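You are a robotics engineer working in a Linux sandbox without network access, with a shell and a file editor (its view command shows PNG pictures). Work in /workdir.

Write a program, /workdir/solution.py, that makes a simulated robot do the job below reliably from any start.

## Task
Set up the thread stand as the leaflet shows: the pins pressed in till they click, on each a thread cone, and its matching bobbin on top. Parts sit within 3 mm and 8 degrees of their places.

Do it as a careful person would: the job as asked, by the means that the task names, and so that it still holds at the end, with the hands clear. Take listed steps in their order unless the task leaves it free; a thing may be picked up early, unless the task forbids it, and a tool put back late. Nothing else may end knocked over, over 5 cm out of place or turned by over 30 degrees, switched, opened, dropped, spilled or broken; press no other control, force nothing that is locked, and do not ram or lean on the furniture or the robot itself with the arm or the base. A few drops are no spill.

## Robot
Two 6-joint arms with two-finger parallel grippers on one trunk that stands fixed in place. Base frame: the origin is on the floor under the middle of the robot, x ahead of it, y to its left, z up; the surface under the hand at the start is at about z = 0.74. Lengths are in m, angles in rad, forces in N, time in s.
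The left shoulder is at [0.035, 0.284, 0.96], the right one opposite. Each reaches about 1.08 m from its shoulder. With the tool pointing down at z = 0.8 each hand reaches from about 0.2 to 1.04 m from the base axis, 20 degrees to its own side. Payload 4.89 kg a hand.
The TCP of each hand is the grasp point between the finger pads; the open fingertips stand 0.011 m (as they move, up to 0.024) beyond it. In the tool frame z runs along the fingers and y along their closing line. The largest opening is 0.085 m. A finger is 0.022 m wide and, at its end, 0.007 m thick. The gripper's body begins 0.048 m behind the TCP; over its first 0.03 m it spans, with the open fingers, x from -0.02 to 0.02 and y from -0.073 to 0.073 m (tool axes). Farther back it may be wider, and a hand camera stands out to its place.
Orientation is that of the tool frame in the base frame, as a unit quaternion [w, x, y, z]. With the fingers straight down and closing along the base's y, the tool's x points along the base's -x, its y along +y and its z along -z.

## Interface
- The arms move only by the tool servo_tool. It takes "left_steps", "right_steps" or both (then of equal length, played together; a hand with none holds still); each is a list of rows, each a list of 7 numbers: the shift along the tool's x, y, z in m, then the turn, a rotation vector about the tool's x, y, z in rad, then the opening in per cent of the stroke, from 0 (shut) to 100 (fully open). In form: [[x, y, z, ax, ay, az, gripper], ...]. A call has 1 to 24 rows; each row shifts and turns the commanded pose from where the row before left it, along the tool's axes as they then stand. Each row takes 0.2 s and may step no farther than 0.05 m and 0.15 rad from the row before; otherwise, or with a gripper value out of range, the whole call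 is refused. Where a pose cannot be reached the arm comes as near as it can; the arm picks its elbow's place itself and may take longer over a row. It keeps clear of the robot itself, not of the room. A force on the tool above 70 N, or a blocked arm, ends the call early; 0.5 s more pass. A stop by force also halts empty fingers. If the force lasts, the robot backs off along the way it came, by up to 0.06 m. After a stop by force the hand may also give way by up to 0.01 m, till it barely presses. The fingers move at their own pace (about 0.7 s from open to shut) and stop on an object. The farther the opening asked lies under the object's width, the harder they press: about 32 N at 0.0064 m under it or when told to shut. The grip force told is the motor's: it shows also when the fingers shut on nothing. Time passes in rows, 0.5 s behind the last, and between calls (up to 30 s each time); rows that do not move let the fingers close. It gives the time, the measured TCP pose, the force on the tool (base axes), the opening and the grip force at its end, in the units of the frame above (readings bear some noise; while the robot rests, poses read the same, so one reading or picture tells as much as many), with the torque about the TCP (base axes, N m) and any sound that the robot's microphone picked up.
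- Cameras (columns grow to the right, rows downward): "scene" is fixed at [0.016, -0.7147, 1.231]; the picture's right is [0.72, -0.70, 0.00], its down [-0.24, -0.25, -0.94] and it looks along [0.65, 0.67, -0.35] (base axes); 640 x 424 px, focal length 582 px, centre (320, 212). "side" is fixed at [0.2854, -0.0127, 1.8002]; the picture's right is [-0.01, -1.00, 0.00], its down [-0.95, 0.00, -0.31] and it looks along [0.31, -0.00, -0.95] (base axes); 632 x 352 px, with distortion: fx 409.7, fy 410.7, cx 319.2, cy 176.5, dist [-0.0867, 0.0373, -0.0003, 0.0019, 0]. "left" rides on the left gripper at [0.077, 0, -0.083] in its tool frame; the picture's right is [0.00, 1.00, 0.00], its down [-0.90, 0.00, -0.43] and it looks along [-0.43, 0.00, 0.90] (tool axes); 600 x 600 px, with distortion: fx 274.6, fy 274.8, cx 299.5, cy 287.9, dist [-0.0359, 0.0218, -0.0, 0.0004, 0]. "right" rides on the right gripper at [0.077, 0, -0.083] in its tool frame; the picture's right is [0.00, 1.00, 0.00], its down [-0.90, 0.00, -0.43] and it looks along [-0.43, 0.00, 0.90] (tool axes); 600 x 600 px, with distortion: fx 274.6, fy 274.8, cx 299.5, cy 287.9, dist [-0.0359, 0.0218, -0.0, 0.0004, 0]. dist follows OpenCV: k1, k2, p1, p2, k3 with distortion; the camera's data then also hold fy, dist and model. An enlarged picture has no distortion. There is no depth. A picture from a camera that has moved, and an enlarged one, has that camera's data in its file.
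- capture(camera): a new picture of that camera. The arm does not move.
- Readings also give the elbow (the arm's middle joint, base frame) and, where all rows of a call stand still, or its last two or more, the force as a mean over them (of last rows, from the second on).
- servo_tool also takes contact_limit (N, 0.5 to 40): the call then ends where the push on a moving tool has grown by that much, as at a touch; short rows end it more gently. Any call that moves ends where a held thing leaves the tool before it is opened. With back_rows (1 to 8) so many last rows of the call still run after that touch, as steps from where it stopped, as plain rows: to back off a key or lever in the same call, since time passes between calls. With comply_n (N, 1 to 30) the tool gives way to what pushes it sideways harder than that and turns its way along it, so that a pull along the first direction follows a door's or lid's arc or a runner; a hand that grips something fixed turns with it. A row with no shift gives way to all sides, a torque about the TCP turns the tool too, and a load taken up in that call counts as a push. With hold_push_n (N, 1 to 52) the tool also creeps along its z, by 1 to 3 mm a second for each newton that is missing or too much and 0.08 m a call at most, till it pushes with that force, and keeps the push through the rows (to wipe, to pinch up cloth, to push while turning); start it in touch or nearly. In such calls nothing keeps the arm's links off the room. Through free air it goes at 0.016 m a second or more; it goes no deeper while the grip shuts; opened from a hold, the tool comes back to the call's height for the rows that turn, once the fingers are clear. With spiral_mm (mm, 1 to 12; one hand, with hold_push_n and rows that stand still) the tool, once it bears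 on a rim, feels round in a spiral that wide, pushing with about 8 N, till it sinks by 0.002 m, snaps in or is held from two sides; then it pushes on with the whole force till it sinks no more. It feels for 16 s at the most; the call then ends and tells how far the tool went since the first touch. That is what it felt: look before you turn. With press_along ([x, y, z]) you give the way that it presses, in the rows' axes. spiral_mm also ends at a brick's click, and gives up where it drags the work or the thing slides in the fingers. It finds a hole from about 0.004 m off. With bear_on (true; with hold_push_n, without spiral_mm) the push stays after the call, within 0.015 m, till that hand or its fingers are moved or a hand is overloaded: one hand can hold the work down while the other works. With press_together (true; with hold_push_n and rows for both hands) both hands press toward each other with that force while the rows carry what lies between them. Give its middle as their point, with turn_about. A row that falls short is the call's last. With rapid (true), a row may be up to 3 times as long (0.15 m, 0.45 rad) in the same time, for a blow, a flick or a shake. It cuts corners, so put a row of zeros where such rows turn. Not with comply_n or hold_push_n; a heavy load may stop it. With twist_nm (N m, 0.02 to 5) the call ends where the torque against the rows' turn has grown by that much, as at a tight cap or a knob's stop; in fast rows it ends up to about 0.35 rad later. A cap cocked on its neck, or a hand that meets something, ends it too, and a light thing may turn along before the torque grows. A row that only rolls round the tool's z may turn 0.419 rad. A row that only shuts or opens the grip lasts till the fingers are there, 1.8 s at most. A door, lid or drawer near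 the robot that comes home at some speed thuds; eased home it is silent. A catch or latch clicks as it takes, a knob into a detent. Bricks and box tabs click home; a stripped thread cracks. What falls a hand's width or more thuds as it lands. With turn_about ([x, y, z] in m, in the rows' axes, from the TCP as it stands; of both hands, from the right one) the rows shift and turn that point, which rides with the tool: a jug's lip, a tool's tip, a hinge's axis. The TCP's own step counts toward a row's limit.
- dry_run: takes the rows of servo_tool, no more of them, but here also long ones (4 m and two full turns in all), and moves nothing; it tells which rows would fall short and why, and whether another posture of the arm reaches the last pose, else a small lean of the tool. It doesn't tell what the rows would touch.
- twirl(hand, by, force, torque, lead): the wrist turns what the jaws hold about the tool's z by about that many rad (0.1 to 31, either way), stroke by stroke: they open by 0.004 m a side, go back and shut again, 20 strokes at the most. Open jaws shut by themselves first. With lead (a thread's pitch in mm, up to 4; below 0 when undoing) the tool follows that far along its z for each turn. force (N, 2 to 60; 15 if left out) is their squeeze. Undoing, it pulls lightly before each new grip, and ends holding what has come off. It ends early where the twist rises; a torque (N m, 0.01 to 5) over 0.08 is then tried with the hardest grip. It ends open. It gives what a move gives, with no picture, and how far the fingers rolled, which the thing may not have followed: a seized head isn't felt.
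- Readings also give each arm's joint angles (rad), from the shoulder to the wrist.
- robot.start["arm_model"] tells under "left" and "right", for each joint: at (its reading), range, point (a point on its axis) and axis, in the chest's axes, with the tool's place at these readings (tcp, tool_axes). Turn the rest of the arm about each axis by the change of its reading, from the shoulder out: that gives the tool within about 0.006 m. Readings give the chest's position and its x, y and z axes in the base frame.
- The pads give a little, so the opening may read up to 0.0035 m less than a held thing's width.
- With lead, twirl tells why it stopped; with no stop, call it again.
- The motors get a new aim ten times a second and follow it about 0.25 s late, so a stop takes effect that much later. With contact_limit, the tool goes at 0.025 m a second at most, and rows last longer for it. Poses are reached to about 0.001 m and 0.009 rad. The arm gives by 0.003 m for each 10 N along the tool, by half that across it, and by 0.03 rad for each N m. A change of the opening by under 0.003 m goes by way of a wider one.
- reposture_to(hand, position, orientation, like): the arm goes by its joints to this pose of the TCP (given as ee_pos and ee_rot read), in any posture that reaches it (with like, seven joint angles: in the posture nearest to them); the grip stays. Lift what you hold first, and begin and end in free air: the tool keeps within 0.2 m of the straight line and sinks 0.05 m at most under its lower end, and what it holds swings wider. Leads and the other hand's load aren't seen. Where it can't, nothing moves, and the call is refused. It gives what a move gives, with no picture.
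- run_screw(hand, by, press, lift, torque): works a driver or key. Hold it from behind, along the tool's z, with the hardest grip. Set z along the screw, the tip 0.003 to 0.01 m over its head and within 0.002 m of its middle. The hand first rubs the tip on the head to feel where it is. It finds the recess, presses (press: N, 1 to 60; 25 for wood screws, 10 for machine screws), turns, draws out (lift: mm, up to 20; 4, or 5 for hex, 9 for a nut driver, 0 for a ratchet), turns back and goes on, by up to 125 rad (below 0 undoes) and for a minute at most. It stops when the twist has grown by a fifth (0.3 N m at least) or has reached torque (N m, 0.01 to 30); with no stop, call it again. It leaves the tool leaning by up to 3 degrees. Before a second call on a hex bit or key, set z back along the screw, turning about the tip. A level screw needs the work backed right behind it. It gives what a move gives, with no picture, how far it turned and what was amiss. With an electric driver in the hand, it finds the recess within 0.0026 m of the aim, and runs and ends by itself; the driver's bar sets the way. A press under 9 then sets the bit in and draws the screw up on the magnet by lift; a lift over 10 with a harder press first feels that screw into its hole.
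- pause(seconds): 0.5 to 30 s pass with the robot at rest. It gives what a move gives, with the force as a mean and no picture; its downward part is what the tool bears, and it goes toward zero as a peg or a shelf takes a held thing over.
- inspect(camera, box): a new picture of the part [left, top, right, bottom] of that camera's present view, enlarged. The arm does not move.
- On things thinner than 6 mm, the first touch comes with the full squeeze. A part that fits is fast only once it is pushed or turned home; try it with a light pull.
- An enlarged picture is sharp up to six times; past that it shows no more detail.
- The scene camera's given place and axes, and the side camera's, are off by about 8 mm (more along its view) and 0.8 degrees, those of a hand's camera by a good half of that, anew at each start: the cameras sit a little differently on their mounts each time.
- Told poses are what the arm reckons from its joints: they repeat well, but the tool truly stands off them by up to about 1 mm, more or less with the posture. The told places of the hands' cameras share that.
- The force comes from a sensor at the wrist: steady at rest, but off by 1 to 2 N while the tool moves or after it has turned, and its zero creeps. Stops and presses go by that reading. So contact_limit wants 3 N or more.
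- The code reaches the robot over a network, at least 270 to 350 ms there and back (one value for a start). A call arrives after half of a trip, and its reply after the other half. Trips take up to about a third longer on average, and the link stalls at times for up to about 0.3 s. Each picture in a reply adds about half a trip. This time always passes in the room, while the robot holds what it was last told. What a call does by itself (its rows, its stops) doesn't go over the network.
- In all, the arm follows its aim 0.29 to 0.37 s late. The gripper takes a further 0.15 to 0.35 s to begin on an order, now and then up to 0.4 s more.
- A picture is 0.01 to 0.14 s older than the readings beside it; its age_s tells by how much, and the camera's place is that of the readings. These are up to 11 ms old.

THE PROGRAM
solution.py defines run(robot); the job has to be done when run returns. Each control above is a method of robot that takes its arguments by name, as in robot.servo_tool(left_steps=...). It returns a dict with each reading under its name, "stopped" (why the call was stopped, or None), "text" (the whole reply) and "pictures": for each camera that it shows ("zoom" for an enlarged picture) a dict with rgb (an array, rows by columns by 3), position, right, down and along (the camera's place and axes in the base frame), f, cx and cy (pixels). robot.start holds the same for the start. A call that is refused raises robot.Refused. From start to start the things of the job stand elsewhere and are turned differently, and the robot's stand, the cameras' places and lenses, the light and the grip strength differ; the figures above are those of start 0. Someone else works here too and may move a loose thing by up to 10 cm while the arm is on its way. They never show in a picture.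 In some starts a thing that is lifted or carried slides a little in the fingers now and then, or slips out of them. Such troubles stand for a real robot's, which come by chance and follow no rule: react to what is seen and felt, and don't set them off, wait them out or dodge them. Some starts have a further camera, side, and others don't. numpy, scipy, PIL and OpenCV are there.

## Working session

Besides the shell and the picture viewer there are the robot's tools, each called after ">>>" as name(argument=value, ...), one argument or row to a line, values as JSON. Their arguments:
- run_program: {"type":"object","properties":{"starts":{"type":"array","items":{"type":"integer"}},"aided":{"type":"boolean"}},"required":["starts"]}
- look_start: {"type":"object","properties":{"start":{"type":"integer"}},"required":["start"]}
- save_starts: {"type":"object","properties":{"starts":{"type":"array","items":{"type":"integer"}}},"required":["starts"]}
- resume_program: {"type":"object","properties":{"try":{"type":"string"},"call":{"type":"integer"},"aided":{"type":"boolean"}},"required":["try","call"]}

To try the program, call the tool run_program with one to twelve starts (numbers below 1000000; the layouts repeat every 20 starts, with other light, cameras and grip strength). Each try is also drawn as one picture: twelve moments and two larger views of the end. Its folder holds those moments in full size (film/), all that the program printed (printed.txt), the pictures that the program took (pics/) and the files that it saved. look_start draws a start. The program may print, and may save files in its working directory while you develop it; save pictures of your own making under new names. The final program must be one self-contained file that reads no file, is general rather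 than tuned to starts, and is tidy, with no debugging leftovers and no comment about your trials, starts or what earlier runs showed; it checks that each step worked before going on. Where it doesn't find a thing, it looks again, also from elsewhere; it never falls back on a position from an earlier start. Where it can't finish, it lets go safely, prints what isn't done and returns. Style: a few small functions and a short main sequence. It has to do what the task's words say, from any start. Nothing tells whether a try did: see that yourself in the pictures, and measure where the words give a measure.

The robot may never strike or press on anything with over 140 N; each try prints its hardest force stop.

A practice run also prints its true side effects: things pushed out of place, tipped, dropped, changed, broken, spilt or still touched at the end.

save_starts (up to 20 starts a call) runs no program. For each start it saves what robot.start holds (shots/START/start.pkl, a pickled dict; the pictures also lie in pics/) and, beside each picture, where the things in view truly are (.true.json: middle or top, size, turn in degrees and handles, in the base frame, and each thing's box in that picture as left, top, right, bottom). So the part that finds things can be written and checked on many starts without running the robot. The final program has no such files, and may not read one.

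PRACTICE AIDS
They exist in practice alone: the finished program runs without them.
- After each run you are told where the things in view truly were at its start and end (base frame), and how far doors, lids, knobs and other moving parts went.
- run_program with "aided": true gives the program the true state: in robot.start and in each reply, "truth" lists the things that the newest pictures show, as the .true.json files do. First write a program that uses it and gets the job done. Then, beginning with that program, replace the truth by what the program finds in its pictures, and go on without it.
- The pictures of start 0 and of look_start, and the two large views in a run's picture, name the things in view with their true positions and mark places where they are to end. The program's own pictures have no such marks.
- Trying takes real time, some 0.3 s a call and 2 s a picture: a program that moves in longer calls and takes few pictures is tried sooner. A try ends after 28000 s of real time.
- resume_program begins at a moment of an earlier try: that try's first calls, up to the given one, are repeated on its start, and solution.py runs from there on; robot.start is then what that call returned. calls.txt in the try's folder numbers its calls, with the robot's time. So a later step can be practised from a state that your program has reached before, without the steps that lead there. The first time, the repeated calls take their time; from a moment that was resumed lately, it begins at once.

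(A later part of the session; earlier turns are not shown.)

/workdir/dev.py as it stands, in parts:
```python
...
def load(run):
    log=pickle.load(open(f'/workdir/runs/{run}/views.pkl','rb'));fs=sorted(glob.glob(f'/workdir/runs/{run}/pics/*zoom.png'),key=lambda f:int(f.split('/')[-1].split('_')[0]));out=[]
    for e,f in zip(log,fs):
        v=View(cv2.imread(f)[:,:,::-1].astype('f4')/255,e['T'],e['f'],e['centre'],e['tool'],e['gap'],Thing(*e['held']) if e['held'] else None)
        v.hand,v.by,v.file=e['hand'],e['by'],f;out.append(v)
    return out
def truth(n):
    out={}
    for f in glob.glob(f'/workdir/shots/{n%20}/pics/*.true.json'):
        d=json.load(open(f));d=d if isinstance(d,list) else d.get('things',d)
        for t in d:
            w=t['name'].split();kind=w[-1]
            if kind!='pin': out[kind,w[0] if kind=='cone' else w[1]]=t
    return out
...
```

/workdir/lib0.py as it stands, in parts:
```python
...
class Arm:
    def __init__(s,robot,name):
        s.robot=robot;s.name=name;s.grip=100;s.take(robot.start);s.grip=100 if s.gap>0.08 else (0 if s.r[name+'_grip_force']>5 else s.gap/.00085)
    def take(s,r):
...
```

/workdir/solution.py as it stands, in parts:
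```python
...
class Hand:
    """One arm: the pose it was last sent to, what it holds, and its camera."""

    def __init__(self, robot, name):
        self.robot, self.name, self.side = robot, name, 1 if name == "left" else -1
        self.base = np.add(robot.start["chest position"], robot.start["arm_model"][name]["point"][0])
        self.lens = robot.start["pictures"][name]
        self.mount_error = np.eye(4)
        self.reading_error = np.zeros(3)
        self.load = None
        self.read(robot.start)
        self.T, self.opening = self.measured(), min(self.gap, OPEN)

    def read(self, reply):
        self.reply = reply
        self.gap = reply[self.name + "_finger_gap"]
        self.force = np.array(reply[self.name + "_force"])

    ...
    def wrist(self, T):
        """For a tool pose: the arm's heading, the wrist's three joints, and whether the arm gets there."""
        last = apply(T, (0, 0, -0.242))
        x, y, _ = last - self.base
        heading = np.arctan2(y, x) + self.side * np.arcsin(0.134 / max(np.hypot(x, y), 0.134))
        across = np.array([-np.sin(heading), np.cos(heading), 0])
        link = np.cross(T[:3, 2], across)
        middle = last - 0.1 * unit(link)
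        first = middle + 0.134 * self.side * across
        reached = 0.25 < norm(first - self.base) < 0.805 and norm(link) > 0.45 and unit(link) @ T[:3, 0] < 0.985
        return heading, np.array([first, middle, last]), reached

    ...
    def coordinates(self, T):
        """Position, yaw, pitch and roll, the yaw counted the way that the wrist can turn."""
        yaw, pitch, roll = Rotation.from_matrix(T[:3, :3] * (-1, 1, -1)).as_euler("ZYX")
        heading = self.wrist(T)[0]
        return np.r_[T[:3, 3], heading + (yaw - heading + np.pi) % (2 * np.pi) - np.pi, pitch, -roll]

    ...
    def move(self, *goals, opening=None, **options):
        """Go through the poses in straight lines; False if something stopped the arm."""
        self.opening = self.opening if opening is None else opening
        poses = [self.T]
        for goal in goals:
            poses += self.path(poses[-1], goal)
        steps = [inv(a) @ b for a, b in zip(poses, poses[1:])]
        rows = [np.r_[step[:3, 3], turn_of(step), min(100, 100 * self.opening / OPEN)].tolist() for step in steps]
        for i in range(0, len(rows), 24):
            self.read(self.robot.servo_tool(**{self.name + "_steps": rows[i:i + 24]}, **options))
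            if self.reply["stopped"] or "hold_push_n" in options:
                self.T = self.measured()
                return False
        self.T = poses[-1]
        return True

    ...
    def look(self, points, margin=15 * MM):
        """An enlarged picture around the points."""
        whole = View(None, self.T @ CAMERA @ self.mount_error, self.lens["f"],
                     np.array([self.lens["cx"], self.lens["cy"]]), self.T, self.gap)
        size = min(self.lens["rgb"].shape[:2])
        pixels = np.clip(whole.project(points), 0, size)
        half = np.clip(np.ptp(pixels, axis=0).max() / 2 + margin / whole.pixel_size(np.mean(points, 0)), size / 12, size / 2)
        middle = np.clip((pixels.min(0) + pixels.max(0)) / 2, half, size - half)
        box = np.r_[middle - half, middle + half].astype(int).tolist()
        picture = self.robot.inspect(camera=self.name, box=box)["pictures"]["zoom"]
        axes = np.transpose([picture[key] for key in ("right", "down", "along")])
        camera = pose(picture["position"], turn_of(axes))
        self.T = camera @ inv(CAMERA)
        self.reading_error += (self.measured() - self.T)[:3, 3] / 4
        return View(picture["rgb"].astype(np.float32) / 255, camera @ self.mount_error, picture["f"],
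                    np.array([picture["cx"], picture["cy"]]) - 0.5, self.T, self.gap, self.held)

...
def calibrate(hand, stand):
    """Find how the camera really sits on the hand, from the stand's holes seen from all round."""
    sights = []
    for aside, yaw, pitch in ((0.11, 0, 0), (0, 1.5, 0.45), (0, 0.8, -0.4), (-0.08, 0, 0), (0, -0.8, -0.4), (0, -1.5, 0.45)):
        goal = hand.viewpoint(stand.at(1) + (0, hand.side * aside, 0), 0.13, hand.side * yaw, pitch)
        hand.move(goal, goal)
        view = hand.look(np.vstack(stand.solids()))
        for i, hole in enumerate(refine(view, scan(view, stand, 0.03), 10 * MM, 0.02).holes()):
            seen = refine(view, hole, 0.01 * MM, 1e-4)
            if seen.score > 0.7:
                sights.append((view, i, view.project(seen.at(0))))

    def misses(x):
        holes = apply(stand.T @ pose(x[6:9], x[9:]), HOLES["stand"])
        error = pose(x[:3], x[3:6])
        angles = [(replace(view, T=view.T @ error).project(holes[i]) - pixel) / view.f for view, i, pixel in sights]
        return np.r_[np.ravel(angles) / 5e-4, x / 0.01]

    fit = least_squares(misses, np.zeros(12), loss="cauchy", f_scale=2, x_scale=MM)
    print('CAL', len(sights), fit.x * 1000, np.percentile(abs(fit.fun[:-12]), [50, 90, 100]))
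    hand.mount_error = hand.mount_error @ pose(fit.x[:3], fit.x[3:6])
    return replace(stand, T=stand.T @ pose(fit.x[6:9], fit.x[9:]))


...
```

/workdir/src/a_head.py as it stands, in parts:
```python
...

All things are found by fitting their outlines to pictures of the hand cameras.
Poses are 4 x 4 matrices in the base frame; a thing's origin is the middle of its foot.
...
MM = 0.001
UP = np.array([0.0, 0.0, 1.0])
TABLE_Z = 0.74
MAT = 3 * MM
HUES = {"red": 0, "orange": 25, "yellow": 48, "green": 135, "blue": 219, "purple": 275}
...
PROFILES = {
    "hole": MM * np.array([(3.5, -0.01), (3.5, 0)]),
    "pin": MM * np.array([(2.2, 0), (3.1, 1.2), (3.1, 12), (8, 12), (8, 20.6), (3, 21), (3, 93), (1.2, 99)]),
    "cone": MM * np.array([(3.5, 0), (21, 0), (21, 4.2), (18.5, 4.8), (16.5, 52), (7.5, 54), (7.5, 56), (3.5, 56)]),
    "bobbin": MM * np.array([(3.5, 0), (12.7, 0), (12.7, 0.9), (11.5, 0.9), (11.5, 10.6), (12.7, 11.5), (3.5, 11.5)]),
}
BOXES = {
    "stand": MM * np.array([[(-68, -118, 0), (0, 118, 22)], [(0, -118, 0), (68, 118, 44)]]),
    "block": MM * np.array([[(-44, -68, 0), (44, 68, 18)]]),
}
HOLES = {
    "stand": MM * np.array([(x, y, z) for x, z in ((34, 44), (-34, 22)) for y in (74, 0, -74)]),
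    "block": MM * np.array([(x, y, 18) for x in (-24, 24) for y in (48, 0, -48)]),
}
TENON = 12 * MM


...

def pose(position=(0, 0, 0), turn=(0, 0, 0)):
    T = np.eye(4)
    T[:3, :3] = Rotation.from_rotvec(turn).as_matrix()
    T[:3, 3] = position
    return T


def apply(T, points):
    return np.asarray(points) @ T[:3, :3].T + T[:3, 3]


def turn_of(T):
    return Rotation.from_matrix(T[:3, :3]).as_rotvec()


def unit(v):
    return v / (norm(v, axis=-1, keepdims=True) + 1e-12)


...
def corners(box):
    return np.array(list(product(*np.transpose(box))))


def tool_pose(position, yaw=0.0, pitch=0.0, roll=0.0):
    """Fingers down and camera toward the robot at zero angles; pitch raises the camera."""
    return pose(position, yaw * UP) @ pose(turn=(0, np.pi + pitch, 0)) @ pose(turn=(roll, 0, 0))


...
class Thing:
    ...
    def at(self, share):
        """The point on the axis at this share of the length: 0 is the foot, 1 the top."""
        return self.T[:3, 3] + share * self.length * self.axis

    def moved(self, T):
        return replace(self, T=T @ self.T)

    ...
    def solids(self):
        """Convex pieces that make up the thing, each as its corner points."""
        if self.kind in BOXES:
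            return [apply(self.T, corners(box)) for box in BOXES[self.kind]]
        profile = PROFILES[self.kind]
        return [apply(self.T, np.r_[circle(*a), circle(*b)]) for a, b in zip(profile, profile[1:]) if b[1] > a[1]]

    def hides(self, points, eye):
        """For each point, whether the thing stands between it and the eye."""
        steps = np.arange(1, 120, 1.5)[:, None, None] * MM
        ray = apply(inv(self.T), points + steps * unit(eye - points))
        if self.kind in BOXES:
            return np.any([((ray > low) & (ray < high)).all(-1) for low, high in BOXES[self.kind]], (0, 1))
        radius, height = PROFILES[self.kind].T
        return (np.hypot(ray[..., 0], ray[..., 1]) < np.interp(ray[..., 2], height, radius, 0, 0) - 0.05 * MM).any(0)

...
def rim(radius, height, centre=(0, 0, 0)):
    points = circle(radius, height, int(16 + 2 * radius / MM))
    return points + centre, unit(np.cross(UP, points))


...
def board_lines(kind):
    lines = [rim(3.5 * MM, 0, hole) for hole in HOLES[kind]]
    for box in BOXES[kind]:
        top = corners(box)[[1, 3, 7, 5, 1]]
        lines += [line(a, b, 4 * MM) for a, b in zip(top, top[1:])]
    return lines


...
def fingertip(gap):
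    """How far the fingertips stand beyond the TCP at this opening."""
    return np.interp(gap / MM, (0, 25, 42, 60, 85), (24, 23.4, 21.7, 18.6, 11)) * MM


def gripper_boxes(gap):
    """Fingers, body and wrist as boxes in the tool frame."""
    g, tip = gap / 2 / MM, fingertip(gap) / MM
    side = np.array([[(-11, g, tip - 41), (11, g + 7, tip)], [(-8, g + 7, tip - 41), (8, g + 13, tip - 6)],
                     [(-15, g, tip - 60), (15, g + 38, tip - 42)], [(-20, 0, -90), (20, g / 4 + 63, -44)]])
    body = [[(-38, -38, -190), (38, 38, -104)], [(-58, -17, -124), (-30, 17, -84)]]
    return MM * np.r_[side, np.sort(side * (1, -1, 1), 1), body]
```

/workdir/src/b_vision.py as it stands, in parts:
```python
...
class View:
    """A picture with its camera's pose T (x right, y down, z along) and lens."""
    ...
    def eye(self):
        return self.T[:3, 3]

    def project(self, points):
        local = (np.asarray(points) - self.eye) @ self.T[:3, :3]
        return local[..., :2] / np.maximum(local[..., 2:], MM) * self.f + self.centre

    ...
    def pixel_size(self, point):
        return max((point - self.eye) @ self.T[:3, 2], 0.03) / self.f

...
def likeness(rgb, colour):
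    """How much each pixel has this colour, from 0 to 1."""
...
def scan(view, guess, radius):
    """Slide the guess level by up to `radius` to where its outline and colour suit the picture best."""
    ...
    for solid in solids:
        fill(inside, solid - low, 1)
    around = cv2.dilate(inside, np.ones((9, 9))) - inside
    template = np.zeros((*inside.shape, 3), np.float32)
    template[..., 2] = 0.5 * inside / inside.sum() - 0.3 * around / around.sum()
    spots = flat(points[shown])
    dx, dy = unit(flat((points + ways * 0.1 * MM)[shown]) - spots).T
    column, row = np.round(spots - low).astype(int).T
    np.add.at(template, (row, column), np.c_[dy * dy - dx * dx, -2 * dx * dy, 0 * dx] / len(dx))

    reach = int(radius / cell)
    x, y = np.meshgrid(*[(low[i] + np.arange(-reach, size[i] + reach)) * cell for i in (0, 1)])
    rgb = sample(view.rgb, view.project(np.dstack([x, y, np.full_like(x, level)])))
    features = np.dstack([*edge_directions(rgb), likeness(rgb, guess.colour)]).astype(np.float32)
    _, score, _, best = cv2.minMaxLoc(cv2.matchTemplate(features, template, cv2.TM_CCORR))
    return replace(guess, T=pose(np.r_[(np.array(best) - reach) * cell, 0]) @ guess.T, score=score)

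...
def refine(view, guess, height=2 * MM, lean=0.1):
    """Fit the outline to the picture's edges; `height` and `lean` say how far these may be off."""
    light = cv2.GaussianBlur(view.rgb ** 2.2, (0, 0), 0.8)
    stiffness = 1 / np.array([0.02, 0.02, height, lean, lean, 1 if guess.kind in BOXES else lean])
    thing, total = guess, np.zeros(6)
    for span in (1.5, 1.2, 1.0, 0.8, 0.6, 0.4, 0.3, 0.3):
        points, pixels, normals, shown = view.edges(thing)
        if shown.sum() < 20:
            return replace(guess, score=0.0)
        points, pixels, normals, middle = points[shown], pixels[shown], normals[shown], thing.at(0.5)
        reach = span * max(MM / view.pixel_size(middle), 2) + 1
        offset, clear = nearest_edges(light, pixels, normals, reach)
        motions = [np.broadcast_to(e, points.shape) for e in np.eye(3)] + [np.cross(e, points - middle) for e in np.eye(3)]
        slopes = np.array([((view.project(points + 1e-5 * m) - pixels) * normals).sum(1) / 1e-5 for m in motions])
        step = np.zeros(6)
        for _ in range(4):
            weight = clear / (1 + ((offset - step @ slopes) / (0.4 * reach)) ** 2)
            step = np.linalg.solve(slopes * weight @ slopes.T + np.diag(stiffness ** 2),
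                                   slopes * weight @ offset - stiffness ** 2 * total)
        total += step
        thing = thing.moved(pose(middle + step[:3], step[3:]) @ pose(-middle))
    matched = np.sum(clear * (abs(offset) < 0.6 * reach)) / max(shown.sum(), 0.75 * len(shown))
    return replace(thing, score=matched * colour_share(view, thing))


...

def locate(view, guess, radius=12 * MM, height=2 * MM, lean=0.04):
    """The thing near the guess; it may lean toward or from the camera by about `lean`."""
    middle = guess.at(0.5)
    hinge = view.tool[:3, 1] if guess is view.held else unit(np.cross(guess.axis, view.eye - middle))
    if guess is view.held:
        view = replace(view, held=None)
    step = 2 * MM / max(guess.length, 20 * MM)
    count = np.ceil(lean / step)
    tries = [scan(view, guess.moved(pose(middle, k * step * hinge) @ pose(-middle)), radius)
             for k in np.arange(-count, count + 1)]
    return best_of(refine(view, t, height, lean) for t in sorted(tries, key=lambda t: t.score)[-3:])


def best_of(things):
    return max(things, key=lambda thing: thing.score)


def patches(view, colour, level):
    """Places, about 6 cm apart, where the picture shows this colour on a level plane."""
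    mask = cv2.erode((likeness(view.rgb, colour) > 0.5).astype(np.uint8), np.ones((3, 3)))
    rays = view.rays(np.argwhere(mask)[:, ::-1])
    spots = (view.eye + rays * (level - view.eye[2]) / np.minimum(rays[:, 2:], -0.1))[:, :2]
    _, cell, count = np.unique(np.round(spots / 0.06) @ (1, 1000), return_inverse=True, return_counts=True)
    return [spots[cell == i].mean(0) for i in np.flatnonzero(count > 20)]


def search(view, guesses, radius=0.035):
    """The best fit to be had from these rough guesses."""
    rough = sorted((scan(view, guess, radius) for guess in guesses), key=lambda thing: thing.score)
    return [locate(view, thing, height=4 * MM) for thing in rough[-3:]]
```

```bash
cd /workdir && python - <<'EOF'
p='src/a_head.py';s=open(p).read()
s=s.replace('''    "block": MM * np.array([[(-44, -68, 0), (44, 68, 18)]]),
''','''    "block": MM * np.array([[(-45, -69, 0), (45, 69, 18)]]),
    "leaflet": MM * np.array([[(0, -230, -50), (300, 230, 330)]]),
''')
s=s.replace('''TENON = 12 * MM
''','''# How high over its hole each part's foot sits, and where it first meets the part below it.
SEAT = {"hole": 0, "pin": -12 * MM, "cone": 9 * MM, "bobbin": 65 * MM}
ENTRY = {"pin": 0, "cone": 87 * MM, "bobbin": 87 * MM}
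SUPPORT = {"pin": "hole", "cone": "pin", "bobbin": "cone"}
TRAVEL_Z = TABLE_Z + 0.15


class Unfinished(Exception):
    """The job cannot go on."""
''')
s=s.replace('''def tool_pose(''','''def raised(T, distance):
    return pose(distance * UP) @ T


def turned(T, turn, pivot):
    return pose(pivot, turn) @ pose(-pivot) @ T


def tool_pose(''')
s=s.replace('''    def hides(self, points, eye):''','''    def distance(self, points):
        """About how far the nearest of the points stays from the thing."""
        local = apply(inv(self.T), points)
        if self.kind in BOXES:
            return min(np.maximum(low - local, local - high).max(1).min() for low, high in BOXES[self.kind])
        out, up = np.hypot(local[:, 0], local[:, 1]), local[:, 2]
        return min(np.max([out - radius, up - height, -up], 0).min() for radius, height in PROFILES[self.kind])

    def hides(self, points, eye):''')
s=s.replace('''    lines = [rim(3.5 * MM, 0, hole) for hole in HOLES[kind]]''','''    lines = [rim(3.5 * MM, 0, hole) for hole in HOLES[kind] if kind == "stand"]''')
s+='''

def gripper_points(gap):
    """Points all through the gripper and its camera, in the tool frame."""
    boxes = np.r_[gripper_boxes(gap), MM * np.array([[(60, -17, -124), (103, 17, -76)]])]
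    return np.vstack([list(product(*[np.linspace(a, b, 2 + int((b - a) / (8 * MM))) for a, b in box.T])) for box in boxes])
'''
open(p,'w').write(s)

p='src/b_vision.py';s=open(p).read()
i=s.index('def locate(')
s=s[:i]+'''def locate(view, guess, radius=12 * MM, height=2 * MM, lean=0.04):
    """The thing near the guess, which may be off by `radius` sideways, by `height` and by `lean`."""
    middle = guess.at(0.5)
    hinge = unit(np.cross(guess.axis, view.eye - middle))
    if guess is view.held:
        view, hinge = replace(view, held=None), view.tool[:3, 1]
    starts = [raised(turned(guess.T, angle * hinge, middle), up)
              for angle in spread(lean, 2 * MM / max(guess.length, 20 * MM)) for up in spread(height, 3 * MM)]
    rough = ranked(scan(view, replace(guess, T=T), radius) for T in starts)
    return ranked(refine(view, thing, height, lean) for thing in rough[:3])[0]


def spread(limit, step):
    return np.arange(-int(limit / step), int(limit / step) + 1) * step


def ranked(things):
    return sorted(things, key=lambda thing: -thing.score)


def patches(view, colour, level):
    """Places, about 5 cm apart, where the picture shows this colour on a level plane."""
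    mask = cv2.erode((likeness(view.rgb, colour) > 0.5).astype(np.uint8), np.ones((3, 3)))
    rays = view.rays(np.argwhere(mask)[:, ::-1])
    spots = view.eye + rays * (level - view.eye[2]) / np.minimum(rays[:, 2:], -0.1)
    _, cell, count = np.unique(np.round(spots[:, :2] / 0.05) @ (1, 1000), return_inverse=True, return_counts=True)
    return [spots[cell == i].mean(0) for i in np.flatnonzero(count > 20)]


def search(view, kind, colour, known=()):
    """A thing of this kind standing on the table beside the known things, or None."""
    thing = Thing(kind, colour)
    spots = [spot for spot in patches(view, colour, TABLE_Z + 0.7 * thing.length)
             if all(other.distance([spot - 0.6 * thing.length * UP]) > 0 for other in known)]
    rough = ranked(scan(view, thing.moved(pose((x, y, TABLE_Z + MAT), yaw * UP)), 0.035)
                   for x, y, _ in spots for yaw in spread(0.45 if kind in BOXES else 0, 0.1))
    likely = [guess for guess in rough[:3] if guess.score > (0.6 if kind in BOXES else 0.95)]
    fits = ranked(refine(view, guess, 3 * MM, 0.02) for guess in likely)
    return fits[0] if fits and fits[0].score > 0.55 else None
'''
s=s.replace("thing = thing.moved(pose(middle + step[:3], step[3:]) @ pose(-middle))","thing = replace(thing, T=pose(step[:3]) @ turned(thing.T, step[3:], middle))")
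s=s.replace("np.c_[dy * dy - dx * dx, -2 * dx * dy, 0 * dx] / len(dx))","np.c_[dy * dy - dx * dx, -2 * dx * dy, 0 * dx] / max(len(dx), 0.75 * len(shown)))")
open(p,'w').write(s)
EOF
cat > src/c_hand.py <<'EOF'


# ---------------------------------------------------------------- the arms

OPEN = 0.085
TOUCH = 4
CAMERA = pose((0.077, 0, -0.083), (0, -np.arcsin(0.43), 0)) @ pose(turn=np.pi / 2 * UP)


class Hand:
    """One arm: the pose it was last sent to, what it holds, and its camera."""

    def __init__(self, robot, name):
        self.robot, self.name, self.side = robot, name, 1 if name == "left" else -1
        self.base = np.add(robot.start["chest position"], robot.start["arm_model"][name]["point"][0])
        self.lens = robot.start["pictures"][name]
        self.mount_error, self.height_error, self.reading_error = np.eye(4), 0.0, np.zeros(3)
        self.other, self.load, self.parked = None, None, False
        self.read(robot.start)
        self.T, self.opening = self.measured(), min(self.gap, OPEN)

    def read(self, reply):
        self.reply, self.gap = reply, reply[self.name + "_finger_gap"]

    def measured(self):
        turn = Rotation.from_quat(np.roll(self.reply[self.name + "_ee_rot"], -1)).as_rotvec()
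        return pose(self.reply[self.name + "_ee_pos"] - self.reading_error, turn)

    @property
    def held(self):
        return self.load.moved(self.T) if self.load else None

    def wrist(self, T):
        """For a tool pose: the arm's heading, the wrist's three joints, and whether the arm gets there."""
        last = apply(T, (0, 0, -0.242))
        x, y, _ = last - self.base
        heading = np.arctan2(y, x) + self.side * np.arcsin(0.134 / max(np.hypot(x, y), 0.134))
        across = np.array([-np.sin(heading), np.cos(heading), 0])
        link = np.cross(T[:3, 2], across)
        middle = last - 0.1 * unit(link)
        first = middle + 0.134 * self.side * across
        reached = 0.25 < norm(first - self.base) < 0.805 and norm(link) > 0.45 and unit(link) @ T[:3, 0] < 0.985
        return heading, np.array([first, middle, last]), reached

    def reaches(self, T):
        return self.wrist(T)[2]

    def coordinates(self, T):
        """Position, yaw, pitch and roll, the yaw counted the way that the wrist can turn."""
        yaw, pitch, roll = Rotation.from_matrix(T[:3, :3] * (-1, 1, -1)).as_euler("ZYX")
        heading = self.wrist(T)[0]
        return np.r_[T[:3, 3], heading + (yaw - heading + np.pi) % (2 * np.pi) - np.pi, pitch, -roll]

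    def path(self, start, goal):
        a, b = self.coordinates(start), self.coordinates(goal)
        count = 1 + int(max(norm((b - a)[:3]) / 0.04, norm((b - a)[3:]) / 0.11))
        return [tool_pose(c[:3], *c[3:]) for c in np.linspace(a, b, count + 1)[1:]]

    def move(self, *goals, opening=None, **options):
        """Go through the poses in straight lines; False if something stopped the arm."""
        self.opening = self.opening if opening is None else opening
        poses = [self.T]
        for goal in goals:
            poses += self.path(poses[-1], goal)
        steps = [inv(a) @ b for a, b in zip(poses, poses[1:])]
        rows = [np.r_[step[:3, 3], turn_of(step), min(100, 100 * self.opening / OPEN)].tolist() for step in steps]
        for i in range(0, len(rows), 24):
            self.read(self.robot.servo_tool(**{self.name + "_steps": rows[i:i + 24]}, **options))
            if self.reply["stopped"] or "hold_push_n" in options:
                self.T = self.measured()
                return False
        self.T = poses[-1]
        return True

    def set_jaws(self, opening):
        self.move(self.T, opening=opening)

    def aloft(self, T, load):
        """The pose raised till the gripper and the load pass over everything on the table."""
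        points = np.vstack([corners(box) for box in gripper_boxes(0)] + (load.solids() if load else []))
        return raised(T, max(0, TRAVEL_Z - apply(T, points)[:, 2].min()))

    def travel(self, goal, opening=None):
        """Go up, across and down to the goal, with the other arm out of the way."""
        self.other.park()
        self.parked = False
        up, over = self.aloft(self.T, self.load), self.aloft(goal, self.load)
        return self.move(up, up, over, over, goal, goal, opening=opening)

    def park(self):
        if not self.parked:
            up = self.aloft(self.T, self.load)
            self.parked = self.move(up, up, tool_pose((0.42, 0.52 * self.side, TABLE_Z + 0.3)))

    def look(self, points, margin=15 * MM):
        """An enlarged picture around the points."""
        whole = View(None, self.T @ CAMERA @ self.mount_error, self.lens["f"],
                     np.array([self.lens["cx"], self.lens["cy"]]), self.T, self.gap)
        size = min(self.lens["rgb"].shape[:2])
        pixels = np.clip(whole.project(points), 0, size)
        half = np.clip(np.ptp(pixels, axis=0).max() / 2 + margin / whole.pixel_size(np.mean(points, 0)), size / 12, size / 2)
        middle = np.clip((pixels.min(0) + pixels.max(0)) / 2, half, size - half)
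        box = np.r_[middle - half, middle + half].astype(int).tolist()
        picture = self.robot.inspect(camera=self.name, box=box)["pictures"]["zoom"]
        axes = np.transpose([picture[key] for key in ("right", "down", "along")])
        camera = raised(pose(picture["position"], turn_of(axes)), -self.height_error)
        self.T = camera @ inv(CAMERA)
        self.reading_error += (self.measured() - self.T)[:3, 3] / 4
        return View(picture["rgb"].astype(np.float32) / 255, camera @ self.mount_error, picture["f"],
                    np.array([picture["cx"], picture["cy"]]) - 0.5, self.T, self.gap, self.held)

    def look_over(self, target, distance=0.28, yaw=0.0, pitch=0.0):
        """Go to where the camera has a free sight of the target, and take a wide picture."""
        T = tool_pose(target, yaw, pitch) @ pose((-0.04, 0, -distance))
        inward = unit((self.base - target) * (1, 1, 0))
        self.travel(next(filter(self.reaches, (pose(d * inward) @ T for d in np.arange(0, 0.4, 0.01))), T))
        return self.look([target], distance + 0.01)


def calibrate(hand, stand):
    """Find how the camera really sits on the hand, from the stand's holes seen from all round."""
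    sights = []
    for aside, yaw, pitch in ((0.11, 0, 0), (0, 1.5, 0.45), (0, 0.8, -0.4), (-0.08, 0, 0), (0, -0.8, -0.4), (0, -1.5, 0.45)):
        view = hand.look_over(stand.at(1) + (0, hand.side * aside, 0), 0.13, hand.side * yaw, pitch)
        for i, hole in enumerate(stand.holes()):
            seen = locate(view, hole, 0.025, 0.01 * MM, 1e-4)
            if seen.score > 0.7:
                sights.append((view, i, view.project(seen.at(0))))

    def misses(x):
        holes = apply(stand.T @ pose(x[6:9], x[9:]), HOLES["stand"])
        error = pose(x[:3], x[3:6])
        angles = [(replace(view, T=view.T @ error).project(holes[i]) - pixel) / view.f for view, i, pixel in sights]
        return np.r_[np.ravel(angles) / 5e-4, x / 0.01]

    fit = least_squares(misses, np.zeros(12), loss="soft_l1", x_scale=MM)
    if len(sights) < 22 or np.percentile(abs(fit.fun), 85) > 6:
        return None
    T = stand.T @ pose(fit.x[6:9], fit.x[9:])
    hand.mount_error = hand.mount_error @ pose(fit.x[:3], fit.x[3:6])
    hand.height_error += T[2, 3] - TABLE_Z - MAT
    return on_mat(replace(stand, T=T))


def on_mat(board):
    return replace(board, T=pose((*board.at(0)[:2], TABLE_Z + MAT), turn_of(board.T) * UP))


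def find_stand(hand):
    for x, y in ((0.66, 0), (0.62, -0.18), (0.62, 0.18), (0.45, 0)):
        stand = search(hand.look_over(np.array([x, y, TABLE_Z])), "stand", "wood")
        if stand:
            return on_mat(stand)
    raise Unfinished("the thread stand was not found")


def get_bearings(hands):
    """Find the stand and calibrate both cameras on it."""
    stand = None
    for hand in hands:
        for _ in range(3):
            stand = calibrate(hand, stand or find_stand(hand))
            if stand:
                break
        else:
            raise Unfinished(f"the {hand.name} camera could not be calibrated")
    return stand
EOF
cat > src/d_bench.py <<'EOF'


# ---------------------------------------------------------------- the table

class Bench:
    """What is known about the things on the table, and which parts are still to be mounted."""

    def __init__(self, stand, todo):
        self.stand, self.todo, self.loose = stand, todo, []
        self.leaflet = Thing("leaflet", "white", stand.T @ pose((0.185, 0, 0), (0, 0.45, 0)))

    def seat(self, kind, colour):
        """A part as it is to sit at the place of this colour."""
        hole = self.stand.holes()[list(HUES).index(colour)]
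        return Thing(kind, {"hole": "dark", "pin": "white"}.get(kind, colour), raised(hole.T, SEAT[kind]))

    def things(self):
        return [self.stand, self.leaflet, *self.loose, *(self.seat(*step) for step in STEPS if step not in self.todo)]

    def like(self, thing):
        return [other for other in self.loose if (other.kind, other.colour) == (thing.kind, thing.colour)]

    def forget(self, thing):
        for other in self.like(thing):
            if thing.kind != "pin" or norm(other.at(0.5) - thing.at(0.5)) < 0.02:
                self.loose.remove(other)

    def note(self, thing):
        self.forget(thing)
        self.loose.append(thing)

    def take_in(self, view):
        """Note where the picture shows the pins' block and the parts that are still needed."""
        for kind, colour in [("block", "wood")] + [step for step in self.todo if step[0] != "pin"]:
            thing = search(view, kind, colour, (self.stand, self.leaflet))
            if thing and self.stand.distance([thing.at(0)]) > 0:
                self.note(on_mat(thing) if kind == "block" else thing)
                if kind == "block" and self.todo[0][0] == "pin":
                    for hole in on_mat(thing).holes():
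                        pin = locate(view, Thing("pin", "white", raised(hole.T, SEAT["pin"])), 5 * MM)
                        if pin.score > 0.7:
                            self.note(pin)


def survey(bench, hands, wanted):
    """Look over the table, then again from another side, till all wanted things are found."""
    spots = [bench.stand.at(0) + (x, y, 0) for y in (0.11, 0.33, -0.33, -0.11) for x in (-0.13, 0.08)]
    for yaw, spot in product((0, 1.5), spots):
        if all(map(bench.like, wanted)):
            return
        hand = min(hands, key=lambda hand: norm(hand.base - spot))
        bench.take_in(hand.look_over(spot, yaw=-hand.side * yaw))
EOF
cat > src/e_task.py <<'EOF'


# ---------------------------------------------------------------- choosing a grip

WIDTH = {"pin": 6 * MM, "cone": 33 * MM, "bobbin": 25 * MM}
SLACK = 14 * MM
# The height on each part at which it is pinched, and how far the fingertips reach past that point.
PINCH = {"pin": (83 * MM, 16 * MM), "cone": (42 * MM, 11 * MM), "bobbin": (6.5 * MM, 4.5 * MM)}


def best_pose(bench, hand, part, load):
    """(Cost, tool pose) for the roomiest way to hold the part as `load` where it stands."""
    gripper = gripper_points(WIDTH[part.kind] + SLACK)
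    others = [thing for thing in bench.things() if thing.kind in BOXES
              or 0.01 < norm((thing.at(0.5) - part.at(0.5))[:2]) < 0.18]
    options = [(np.inf, None)]
    for yaw in np.arange(24) * np.pi / 12:
        T = part.T @ pose(turn=yaw * UP) @ inv(load.T)
        T = raised(T, max(0, TABLE_Z + MAT + 3 * MM - apply(T, gripper)[:, 2].min()))
        if hand.reaches(T) and hand.reaches(raised(hand.aloft(T, load), 0.02)):
            room = min(min(thing.distance(apply(T, gripper)), thing.distance(hand.wrist(T)[1]) - 0.07) for thing in others)
            twist = abs(hand.coordinates(T)[3] - np.array([hand.wrist(T)[0], hand.coordinates(hand.T)[3]])).sum()
            if room > MM:
                options.append((10 * MM / min(room, 15 * MM) + 0.1 * twist, T))
    return min(options, key=lambda option: option[0])


def best_grip(bench, hands, part, seat):
    """(Hand, tool pose) for a grip that suits both the part's place and its seat, or (None, None)."""
    height, depth = PINCH[part.kind]
    options = [(np.inf, None, None)]
    for pitch in (0, -0.25, 0.25, -0.5, 0.5):
        grip = tool_pose(height * UP, 0, pitch) @ pose((0, 0, depth - fingertip(WIDTH[part.kind])))
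        load = replace(part, T=inv(grip))
        for hand in hands:
            cost, T = best_pose(bench, hand, part, load)
            options.append((cost + best_pose(bench, hand, seat, load)[0] + 4 * abs(pitch) + 0.2 * hand.parked, hand, T))
        if min(option[0] for option in options) < 3:
            break
    return min(options, key=lambda option: option[0])[1:]


# ---------------------------------------------------------------- picking and placing

def holds(hand):
    """Whether the fingers still have the part between them."""
    if hand.reply["stopped"]:
        hand.set_jaws(0)
    if abs(hand.gap / WIDTH[hand.load.kind] - 1) > 0.6:
        hand.load = None
    return hand.load is not None


def pick(bench, hands, part, seat):
    """Take the part, looking at it from high up and from close by; gives the hand that has it."""
    hand, T = best_grip(bench, hands, part, seat)
    if not hand:
        return None
    hand.travel(hand.aloft(T, None), opening=WIDTH[part.kind] + SLACK)
    for margin in (0.08, 0.03):
        view = hand.look([part.at(0), part.at(1)], margin)
        bench.forget(part)
        bench.take_in(view)
        part = locate(view, part, lean={"pin": 0.07, "cone": 0.15, "bobbin": 0.25}[part.kind])
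        if part.score < 0.5:
            return None
        bench.note(part)
        T = best_grip(bench, [hand], part, seat)[1]
        if T is None:
            return None
        close = raised(T, part.length - PINCH[part.kind][0] + PINCH[part.kind][1] + 0.015)
        if not hand.move(raised(close, hand.T[2, 3] - close[2, 3]), close, close):
            return None
    if not hand.move(T, T, contact_limit=TOUCH):
        if hand.T[2, 3] - T[2, 3] > 3 * MM:
            return None
        hand.move(raised(hand.T, 2 * MM))
    hand.set_jaws(0)
    hand.load = part.moved(inv(hand.T))
    bench.forget(part)
    return hand if holds(hand) else None


def aim(bench, hand, kind, colour):
    """From one picture of the held part and its support: the tool pose that seats the part, or None."""
    support = bench.seat(SUPPORT[kind], colour)
    view = hand.look(np.vstack(support.solids() + hand.held.solids()))
    held = locate(view, view.held, 6 * MM)
    if held.score < 0.65:
        held = ranked([held, locate(view, view.held, 12 * MM, 10 * MM, 0.3)])[0]
    seen = locate(view, support, 15 * MM, 0.1 * MM, 0.002)
    if held.score < 0.4 or seen.score < 0.4:
        return None
    hand.load = held.moved(inv(hand.T))
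    bench.stand = bench.stand.moved(pose((seen.at(1) - support.at(1)) * (1, 1, 0)))
    upright = turned(hand.T, np.cross(held.axis, UP), held.at(0))
    return pose(bench.seat(kind, colour).at(0) - held.at(0)) @ upright


def press_home(hand, goal):
    """Push the held pin till it clicks."""
    for beyond in (5 * MM, 10 * MM):
        hand.move(raised(goal, -beyond), raised(goal, -beyond), contact_limit=30)
        clicked = "snap" in hand.reply["text"]
        hand.move(hand.measured())
        if clicked:
            return True
    return False


def release(hand):
    hand.set_jaws(hand.gap + SLACK)
    hand.load = None
    up = hand.aloft(hand.T, None)
    hand.move(up, up)


def place(bench, hand, kind, colour):
    """Bring the held part to its seat and let go; True if it is known to sit there."""
    stroke = ENTRY[kind] - SEAT[kind]
    for _ in range(4):
        goal = best_pose(bench, hand, bench.seat(kind, colour), hand.load)[1]
        if goal is None:
            break
        hand.travel(raised(goal @ pose((0 if kind == "pin" else -0.015, 0, 0)), stroke + 0.025))
        if not holds(hand):
            return False
        goal = aim(bench, hand, kind, colour)
        if goal is None:
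            bench.stand = find_stand(hand)
            continue
        entry = raised(goal, stroke + 5 * MM)
        if hand.move(entry, entry):
            hand.move(raised(goal, -4 * MM), contact_limit=TOUCH)
        if not holds(hand):
            return False
        if hand.T[2, 3] - goal[2, 3] < 9 * MM:
            clicked = kind == "pin" and press_home(hand, goal)
            release(hand)
            return clicked or sits(bench, hand, bench.seat(kind, colour))
    raise Unfinished(f"the {kind} for the {colour} place would not go on")


def sits(bench, hand, seat):
    """Whether a picture shows a cone or bobbin on its seat; a part seen elsewhere is noted as loose."""
    part = locate(hand.look(np.vstack(seat.solids())), seat, height=4 * MM)
    if part.score > 0.4 and seat.kind != "pin" and norm(part.at(0) - seat.at(0)) < 4 * MM:
        return True
    if part.score > 0.4:
        bench.note(part)
    return False


# ---------------------------------------------------------------- the job

STEPS = list(product(("pin", "cone", "bobbin"), HUES))


def mount(bench, hands, kind, colour):
    seat = bench.seat(kind, colour)
    for _ in range(6):
        survey(bench, hands, [seat])
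        if not bench.like(seat):
            raise Unfinished(f"no {kind} was found for the {colour} place")
        part = min(bench.like(seat), key=lambda part: norm(part.at(0) - seat.at(0)))
        hand = pick(bench, hands, part, seat)
        if hand and place(bench, hand, kind, colour):
            return
    raise Unfinished(f"the {kind} for the {colour} place could not be mounted")


def run(robot):
    hands = right, left = Hand(robot, "right"), Hand(robot, "left")
    right.other, left.other = left, right
    todo = list(STEPS)
    try:
        bench = Bench(get_bearings(hands), todo)
        survey(bench, hands, [bench.seat(*step) for step in STEPS])
        for step in STEPS:
            mount(bench, hands, *step)
            todo.remove(step)
        print("The thread stand is set up.")
    except (Unfinished, robot.Refused) as reason:
        print(f"Stopped: {reason}. Not done:", ", ".join(f"{colour} {kind}" for kind, colour in todo))
    for hand in hands:
        hand.park()
EOF
cat > src/z_log.py <<'EOF'


import pickle as _pickle, time as _time, sys as _sys, traceback as _tb, re as _re
np.set_printoptions(precision=2, suppress=True, linewidth=220)
_LOG = []
_F = open('log.txt', 'w', buffering=1)
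_N = [0, 0.0]
def _p(*a): print('#%d t=%.0f' % tuple(_N), *a, file=_F)
def _s(x):
    if isinstance(x, Thing): return '%s/%s@%s ax%s s%.2f' % (x.kind, x.colour, (x.at(0) * 1000).round(1), np.array2string(x.axis, precision=3), x.score)
    if isinstance(x, Hand): return x.name
    if isinstance(x, np.ndarray) and x.shape == (4, 4):
        return 'T%s%s' % ((x[:3, 3] * 1000).round(1), np.array2string(Rotation.from_matrix(x[:3, :3] * (-1, 1, -1)).as_euler("ZYX"), precision=3))
    if isinstance(x, (tuple, list)): return '(' + ' '.join(map(_s, x[:4])) + ')'
    if isinstance(x, (View, Bench)): return ''
    if isinstance(x, float): return '%.4g' % x
    return str(x)
_look = Hand.look
def _logged_look(self, *a, **k):
    v = _look(self, *a, **k)
    by = _sys._getframe(1).f_code.co_name
    if by == 'look_over': by = _sys._getframe(2).f_code.co_name
    _LOG.append(dict(T=v.T, f=v.f, centre=v.centre, tool=v.tool, gap=v.gap, hand=self.name, by=by,
                     held=None if v.held is None else (v.held.kind, v.held.colour, v.held.T)))
    _pickle.dump(_LOG, open('views.pkl', 'wb'))
    _p('   view', len(_LOG) - 1, self.name, by, _s(v.tool))
    return v
Hand.look = _logged_look
def _wrap(name, only=None):
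    f = globals()[name]
    def g(*a, **k):
        t = _time.process_time(); by = _sys._getframe(1).f_code.co_name
        r = f(*a, **k)
        if only is None or by in only: _p(name, by, *map(_s, a), '->', _s(r), '(%.1fs)' % (_time.process_time() - t))
        return r
    globals()[name] = g
for _n in 'calibrate find_stand best_grip pick aim press_home place sits survey hunt'.split():
    if _n in globals(): _wrap(_n)
_wrap('locate', ('pick', 'aim', 'sits', 'approach', 'feel_load'))
_wrap('best_pose', ('place',))
_note = Bench.note
def _logged_note(self, t):
    if not any(norm(o.at(0.5) - t.at(0.5)) < 0.008 for o in self.like(t)) and _sys._getframe(2).f_code.co_name not in ('pick', 'g'): _p('  note', _s(t))
    _note(self, t)
Bench.note = _logged_note
class _Robot:
    def __init__(self, r): self._r = r
    def __getattr__(self, n):
        f = getattr(self._r, n)
        if n in ('start', 'Refused'): return f
        def g(**k):
            r = f(**k); _N[0] += 1
            if 'time_s' in r:
                _N[1] = r['time_s']; h = 'left' if 'left_steps' in k else 'right'
                extra = [l for l in r['text'].split('\n') if not _re.match(r'(time_s|left_|right_|chest)', l) and l.strip()]
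                _p('     ', n[:5], h[0], len(k.get(h + '_steps', ())), {a: b for a, b in k.items() if 'steps' not in a} or '', (np.array(r[h + '_ee_pos']) * 1000).round(1),
                   'F', r[h + '_force'], 'gap %.1f' % (r[h + '_finger_gap'] * 1000), r[h + '_grip_force'], ' | '.join(extra).replace("the force on the tool changed by as much as was asked; the commanded pose now lies on the row's line, as far along as the tool got", 'TOUCH')[:400])
            return r
        return g
_run = run
def run(robot):
    try: _run(_Robot(robot))
    except Exception: _p(_tb.format_exc()); print('CRASH', _tb.format_exc()[-300:])
    print('t', _N, 'cpu %.0f' % _time.process_time())
EOF
cat src/[a-z]_*.py > solution.py && python -c "import solution" && rm -f log.txt && cat > t15.py <<'EOF'
exec(open('dev.py').read())
class R: pass
import collections
for n in range(20):
    r=R();r.start=pickle.load(open(f'shots/{n}/start.pkl','rb'))
    hands=[Hand(r,'right'),Hand(r,'left')]
    tr=truth(n);pins=[]
    for f in glob.glob(f'/workdir/shots/{n}/pics/*.true.json'):
        d=json.load(open(f));d=d if isinstance(d,list) else d.get('things',d)
        pins+=[t['centre'] for t in d if 'pin' in t['name']]
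    pins=np.array(pins);b=np.r_[pins[:,0].min()+.024,pins[:,1].max()-.048,.743]
    block=Thing('block','wood',pose(b));stand=Thing('stand','wood',pose(b-(.075,-.235,0)))
    bench=Bench(stand,list(STEPS));bench.note(block)
    for h in block.holes(): bench.note(Thing('pin','white',raised(h.T,-.012)))
    for (k,c),t in tr.items(): bench.note(Thing(k,c,pose(np.array(t['centre'])-PROFILES[k][-1,1]/2*UP)))
    out=[];t0=time.time()
    for st in STEPS:
        seat=bench.seat(*st);part=min(bench.like(seat),key=lambda p:norm(p.at(0)-seat.at(0)))
        h,T=best_grip(bench,hands,part,seat)
        if h:
            load=part.moved(inv(T));c1=best_pose(bench,h,part,load)[0];h.T=T;bench.forget(part);c2,T2=best_pose(bench,h,seat,load);h.T=T2
            a=h.coordinates(T);out.append('%s%s%s'%(h.name[0],'' if abs(a[4])<.01 else 'p%.2f'%a[4],'' if max(c1,c2)<1.3 else '(%.1f %.1f)'%(c1,c2)))
        else: out.append('NONE');bench.forget(part)
        bench.todo.remove(st)
    print(n,stand.at(0)[:2],*out,round(time.time()-t0))
EOF
OMP_NUM_THREADS=1 python t15.py
```

```text
0 [ 0.69 -0.03] r r r r r r l l l l l l l r r l r l 9
1 [0.64 0.02] l r r r r r l l l l l l r r r l l r 8
2 [ 0.64 -0.03] r r r r r r l l l l l l r l r l l(1.5 0.9) r 8
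3 [ 0.64 -0.03] r r r r r r l l l l l l r l rp0.25(1.4 0.7) l r l 10
4 [0.74 0.02] rp-0.25 r r r r r l l l l l l l lp-0.25 r l l r 11
5 [0.64 0.07] l l l r r r l l l l r r r r r r r l 13
6 [0.64 0.02] l r r r r r l l r r l l r l r r l l 14
7 [ 0.64 -0.13] r r r r r r l l l l r r r l r l r r 11
8 [ 0.64 -0.03] r r r r r r l l l l l l r l l l l(1.3 0.9) r 11
9 [ 0.64 -0.03] r r r r r r l l l l l l l l l r l r 11
10 [0.74 0.02] rp-0.25 r r r r r l l l l l l r rp-0.25 l r l l 11
11 [ 0.64 -0.03] r r r r r r l l l l l l r l r l l l(1.6 0.7) 11
12 [ 0.69 -0.08] r r r r r r l l l l l l r r r r r r 10
13 [0.64 0.02] l r r r r r l r l r l l l r l r r l 10
14 [ 0.69 -0.13] r r r r r r l l lp-0.25 l r l r l r r r r 11
15 [ 0.74 -0.13] r r r r r r l r rp-0.25 l l lp-0.25 r r r r l r 9
16 [ 0.64 -0.03] r r r r r r r r l r l l r r l r r r 9
17 [0.69 0.07] lp-0.25 r r r r r l r l l r l r r r r r r 11
18 [ 0.69 -0.08] r r r r r r l l l r l l r r r r r r 10
19 [0.69 0.07] lp-0.25 r r r r r l l l l l l r r l r l r 10
```

```bash
cd /workdir && python - <<'EOF'
p='src/z_log.py';s=open(p).read()
s=s.replace('''            return r
        return g
_run''','''            for t in r.get('truth') or []:
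                key = (t['name'], tuple(t['centre']), t.get('tilt'))
                if key not in _SEEN:
                    if _N[0] > 60: _p('        TRUE', t['name'], t['centre'], 'tilt', t.get('tilt'), t.get('foot_top_z'))
                    _SEEN.add(key)
            return r
        return g
_SEEN = set()
_run''')
open(p,'w').write(s)
EOF
cat src/[a-z]_*.py > solution.py
```

```text
(no output)
```

>>> run_program(
  starts=[0,4],
  aided=true,
)

```text
start 0: the program ran to its end; ended at 728 s after 329 calls; force stops 0; side effects: none; picture: runs/009_start0/film.png
truly, at the start (base frame, m): red thread cone middle [0.566, 0.254, 0.771], turned 16.0 degrees; large red bobbin middle [0.573, -0.177, 0.749], turned -177.0 degrees; orange thread cone middle [0.735, 0.155, 0.771], turned -56.0 degrees; large orange bobbin middle [0.744, -0.388, 0.749], turned -69.0 degrees; yellow thread cone middle [0.541, 0.044, 0.771], turned 74.0 degrees; large yellow bobbin middle [0.837, -0.394, 0.749], turned -140.0 degrees; green thread cone middle [0.668, 0.27, 0.771], turned -144.0 degrees; large green bobbin middle [0.635, -0.251, 0.749], turned -88.0 degrees; blue thread cone middle [0.813, 0.269, 0.771], turned 33.0 degrees; large blue bobbin middle [0.831, -0.03, 0.749], turned 85.0 degrees; purple thread cone middle [0.523, 0.181, 0.771], turned 178.0 degrees; large purple bobbin middle [0.568, -0.05, 0.749], turned 151.0 degrees; spool pin middle [0.738, -0.217, 0.798], turned -90.0 degrees; spool pin middle [0.738, -0.265, 0.798], turned -90.0 degrees; spool pin middle [0.738, -0.313, 0.798], turned -90.0 degrees; spool pin middle [0.786, -0.217, 0.798], turned -90.0 degrees
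truly, at the end (base frame, m): red thread cone middle [0.72, 0.045, 0.824], turned 16.0 degrees; large red bobbin middle [0.72, 0.045, 0.858], turned -176.0 degrees; orange thread cone middle [0.72, -0.029, 0.824], turned -87.0 degrees; large orange bobbin middle [0.721, -0.03, 0.858], turned -55.0 degrees; yellow thread cone middle [0.721, -0.104, 0.824], turned 72.0 degrees; large yellow bobbin middle [0.721, -0.104, 0.858], turned -126.0 degrees; green thread cone middle [0.652, 0.045, 0.802], turned -159.0 degrees; large green bobbin middle [0.653, 0.044, 0.836], turned -89.0 degrees; blue thread cone middle [0.654, -0.029, 0.802], turned 18.0 degrees; large blue bobbin middle [0.654, -0.03, 0.836], turned 85.0 degrees; purple thread cone middle [0.653, -0.102, 0.802], turned 163.0 degrees; large purple bobbin middle [0.652, -0.102, 0.836], turned 137.0 degrees; spool pin middle [0.721, -0.03, 0.825], turned -90.0 degrees; spool pin middle [0.721, 0.045, 0.824], turned -105.0 degrees; spool pin middle [0.653, -0.03, 0.802], turned -89.0 degrees; spool pin middle [0.721, -0.103, 0.824], turned -105.0 degrees
The thread stand is set up.
t [329, 728.2] cpu 90

start 4: the program ran to its end; ended at 695 s after 335 calls; force stops 0; side effects: none; picture: runs/009_start4/film.png
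truly, at the start (base frame, m): red thread cone middle [0.617, 0.252, 0.771], turned -86.0 degrees; large red bobbin middle [0.549, -0.073, 0.749], turned 147.0 degrees; orange thread cone middle [0.723, 0.189, 0.771], turned 23.0 degrees; large orange bobbin middle [0.886, -0.023, 0.749], turned 13.0 degrees; yellow thread cone middle [0.56, 0.328, 0.771], turned 160.0 degrees; large yellow bobbin middle [0.605, -0.136, 0.749], turned 2.0 degrees; green thread cone middle [0.873, 0.263, 0.771], turned -85.0 degrees; large green bobbin middle [0.648, -0.239, 0.749], turned 100.0 degrees; blue thread cone middle [0.839, 0.349, 0.771], turned 132.0 degrees; large blue bobbin middle [0.637, -0.001, 0.749], turned 29.0 degrees; purple thread cone middle [0.57, 0.014, 0.771], turned -85.0 degrees; large purple bobbin middle [0.625, 0.127, 0.749], turned 174.0 degrees; spool pin middle [0.788, -0.167, 0.798], turned -90.0 degrees; spool pin middle [0.788, -0.215, 0.798], turned -90.0 degrees; spool pin middle [0.788, -0.263, 0.798], turned -90.0 degrees; spool pin middle [0.836, -0.167, 0.798], turned -90.0 degrees
truly, at the end (base frame, m): red thread cone middle [0.772, 0.095, 0.824], turned -84.0 degrees; large red bobbin middle [0.773, 0.095, 0.858], turned 163.0 degrees; orange thread cone middle [0.772, 0.019, 0.824], turned -7.0 degrees; large orange bobbin middle [0.772, 0.019, 0.858], turned 28.0 degrees; yellow thread cone middle [0.772, -0.054, 0.824], turned 129.0 degrees; large yellow bobbin middle [0.772, -0.054, 0.858], turned 3.0 degrees; green thread cone middle [0.704, 0.095, 0.802], turned -99.0 degrees; large green bobbin middle [0.704, 0.095, 0.836], turned 100.0 degrees; blue thread cone middle [0.704, 0.02, 0.802], turned 102.0 degrees; large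 blue bobbin middle [0.704, 0.02, 0.836], turned 21.0 degrees; purple thread cone middle [0.704, -0.053, 0.802], turned -119.0 degrees; large purple bobbin middle [0.704, -0.053, 0.836], turned 174.0 degrees; spool pin middle [0.772, 0.02, 0.824], turned -90.0 degrees; spool pin middle [0.772, 0.094, 0.824], turned -37.0 degrees; spool pin middle [0.704, 0.02, 0.802], turned -90.0 degrees; spool pin middle [0.772, -0.054, 0.824], turned -105.0 degrees
The thread stand is set up.
t [335, 694.9] cpu 91
```

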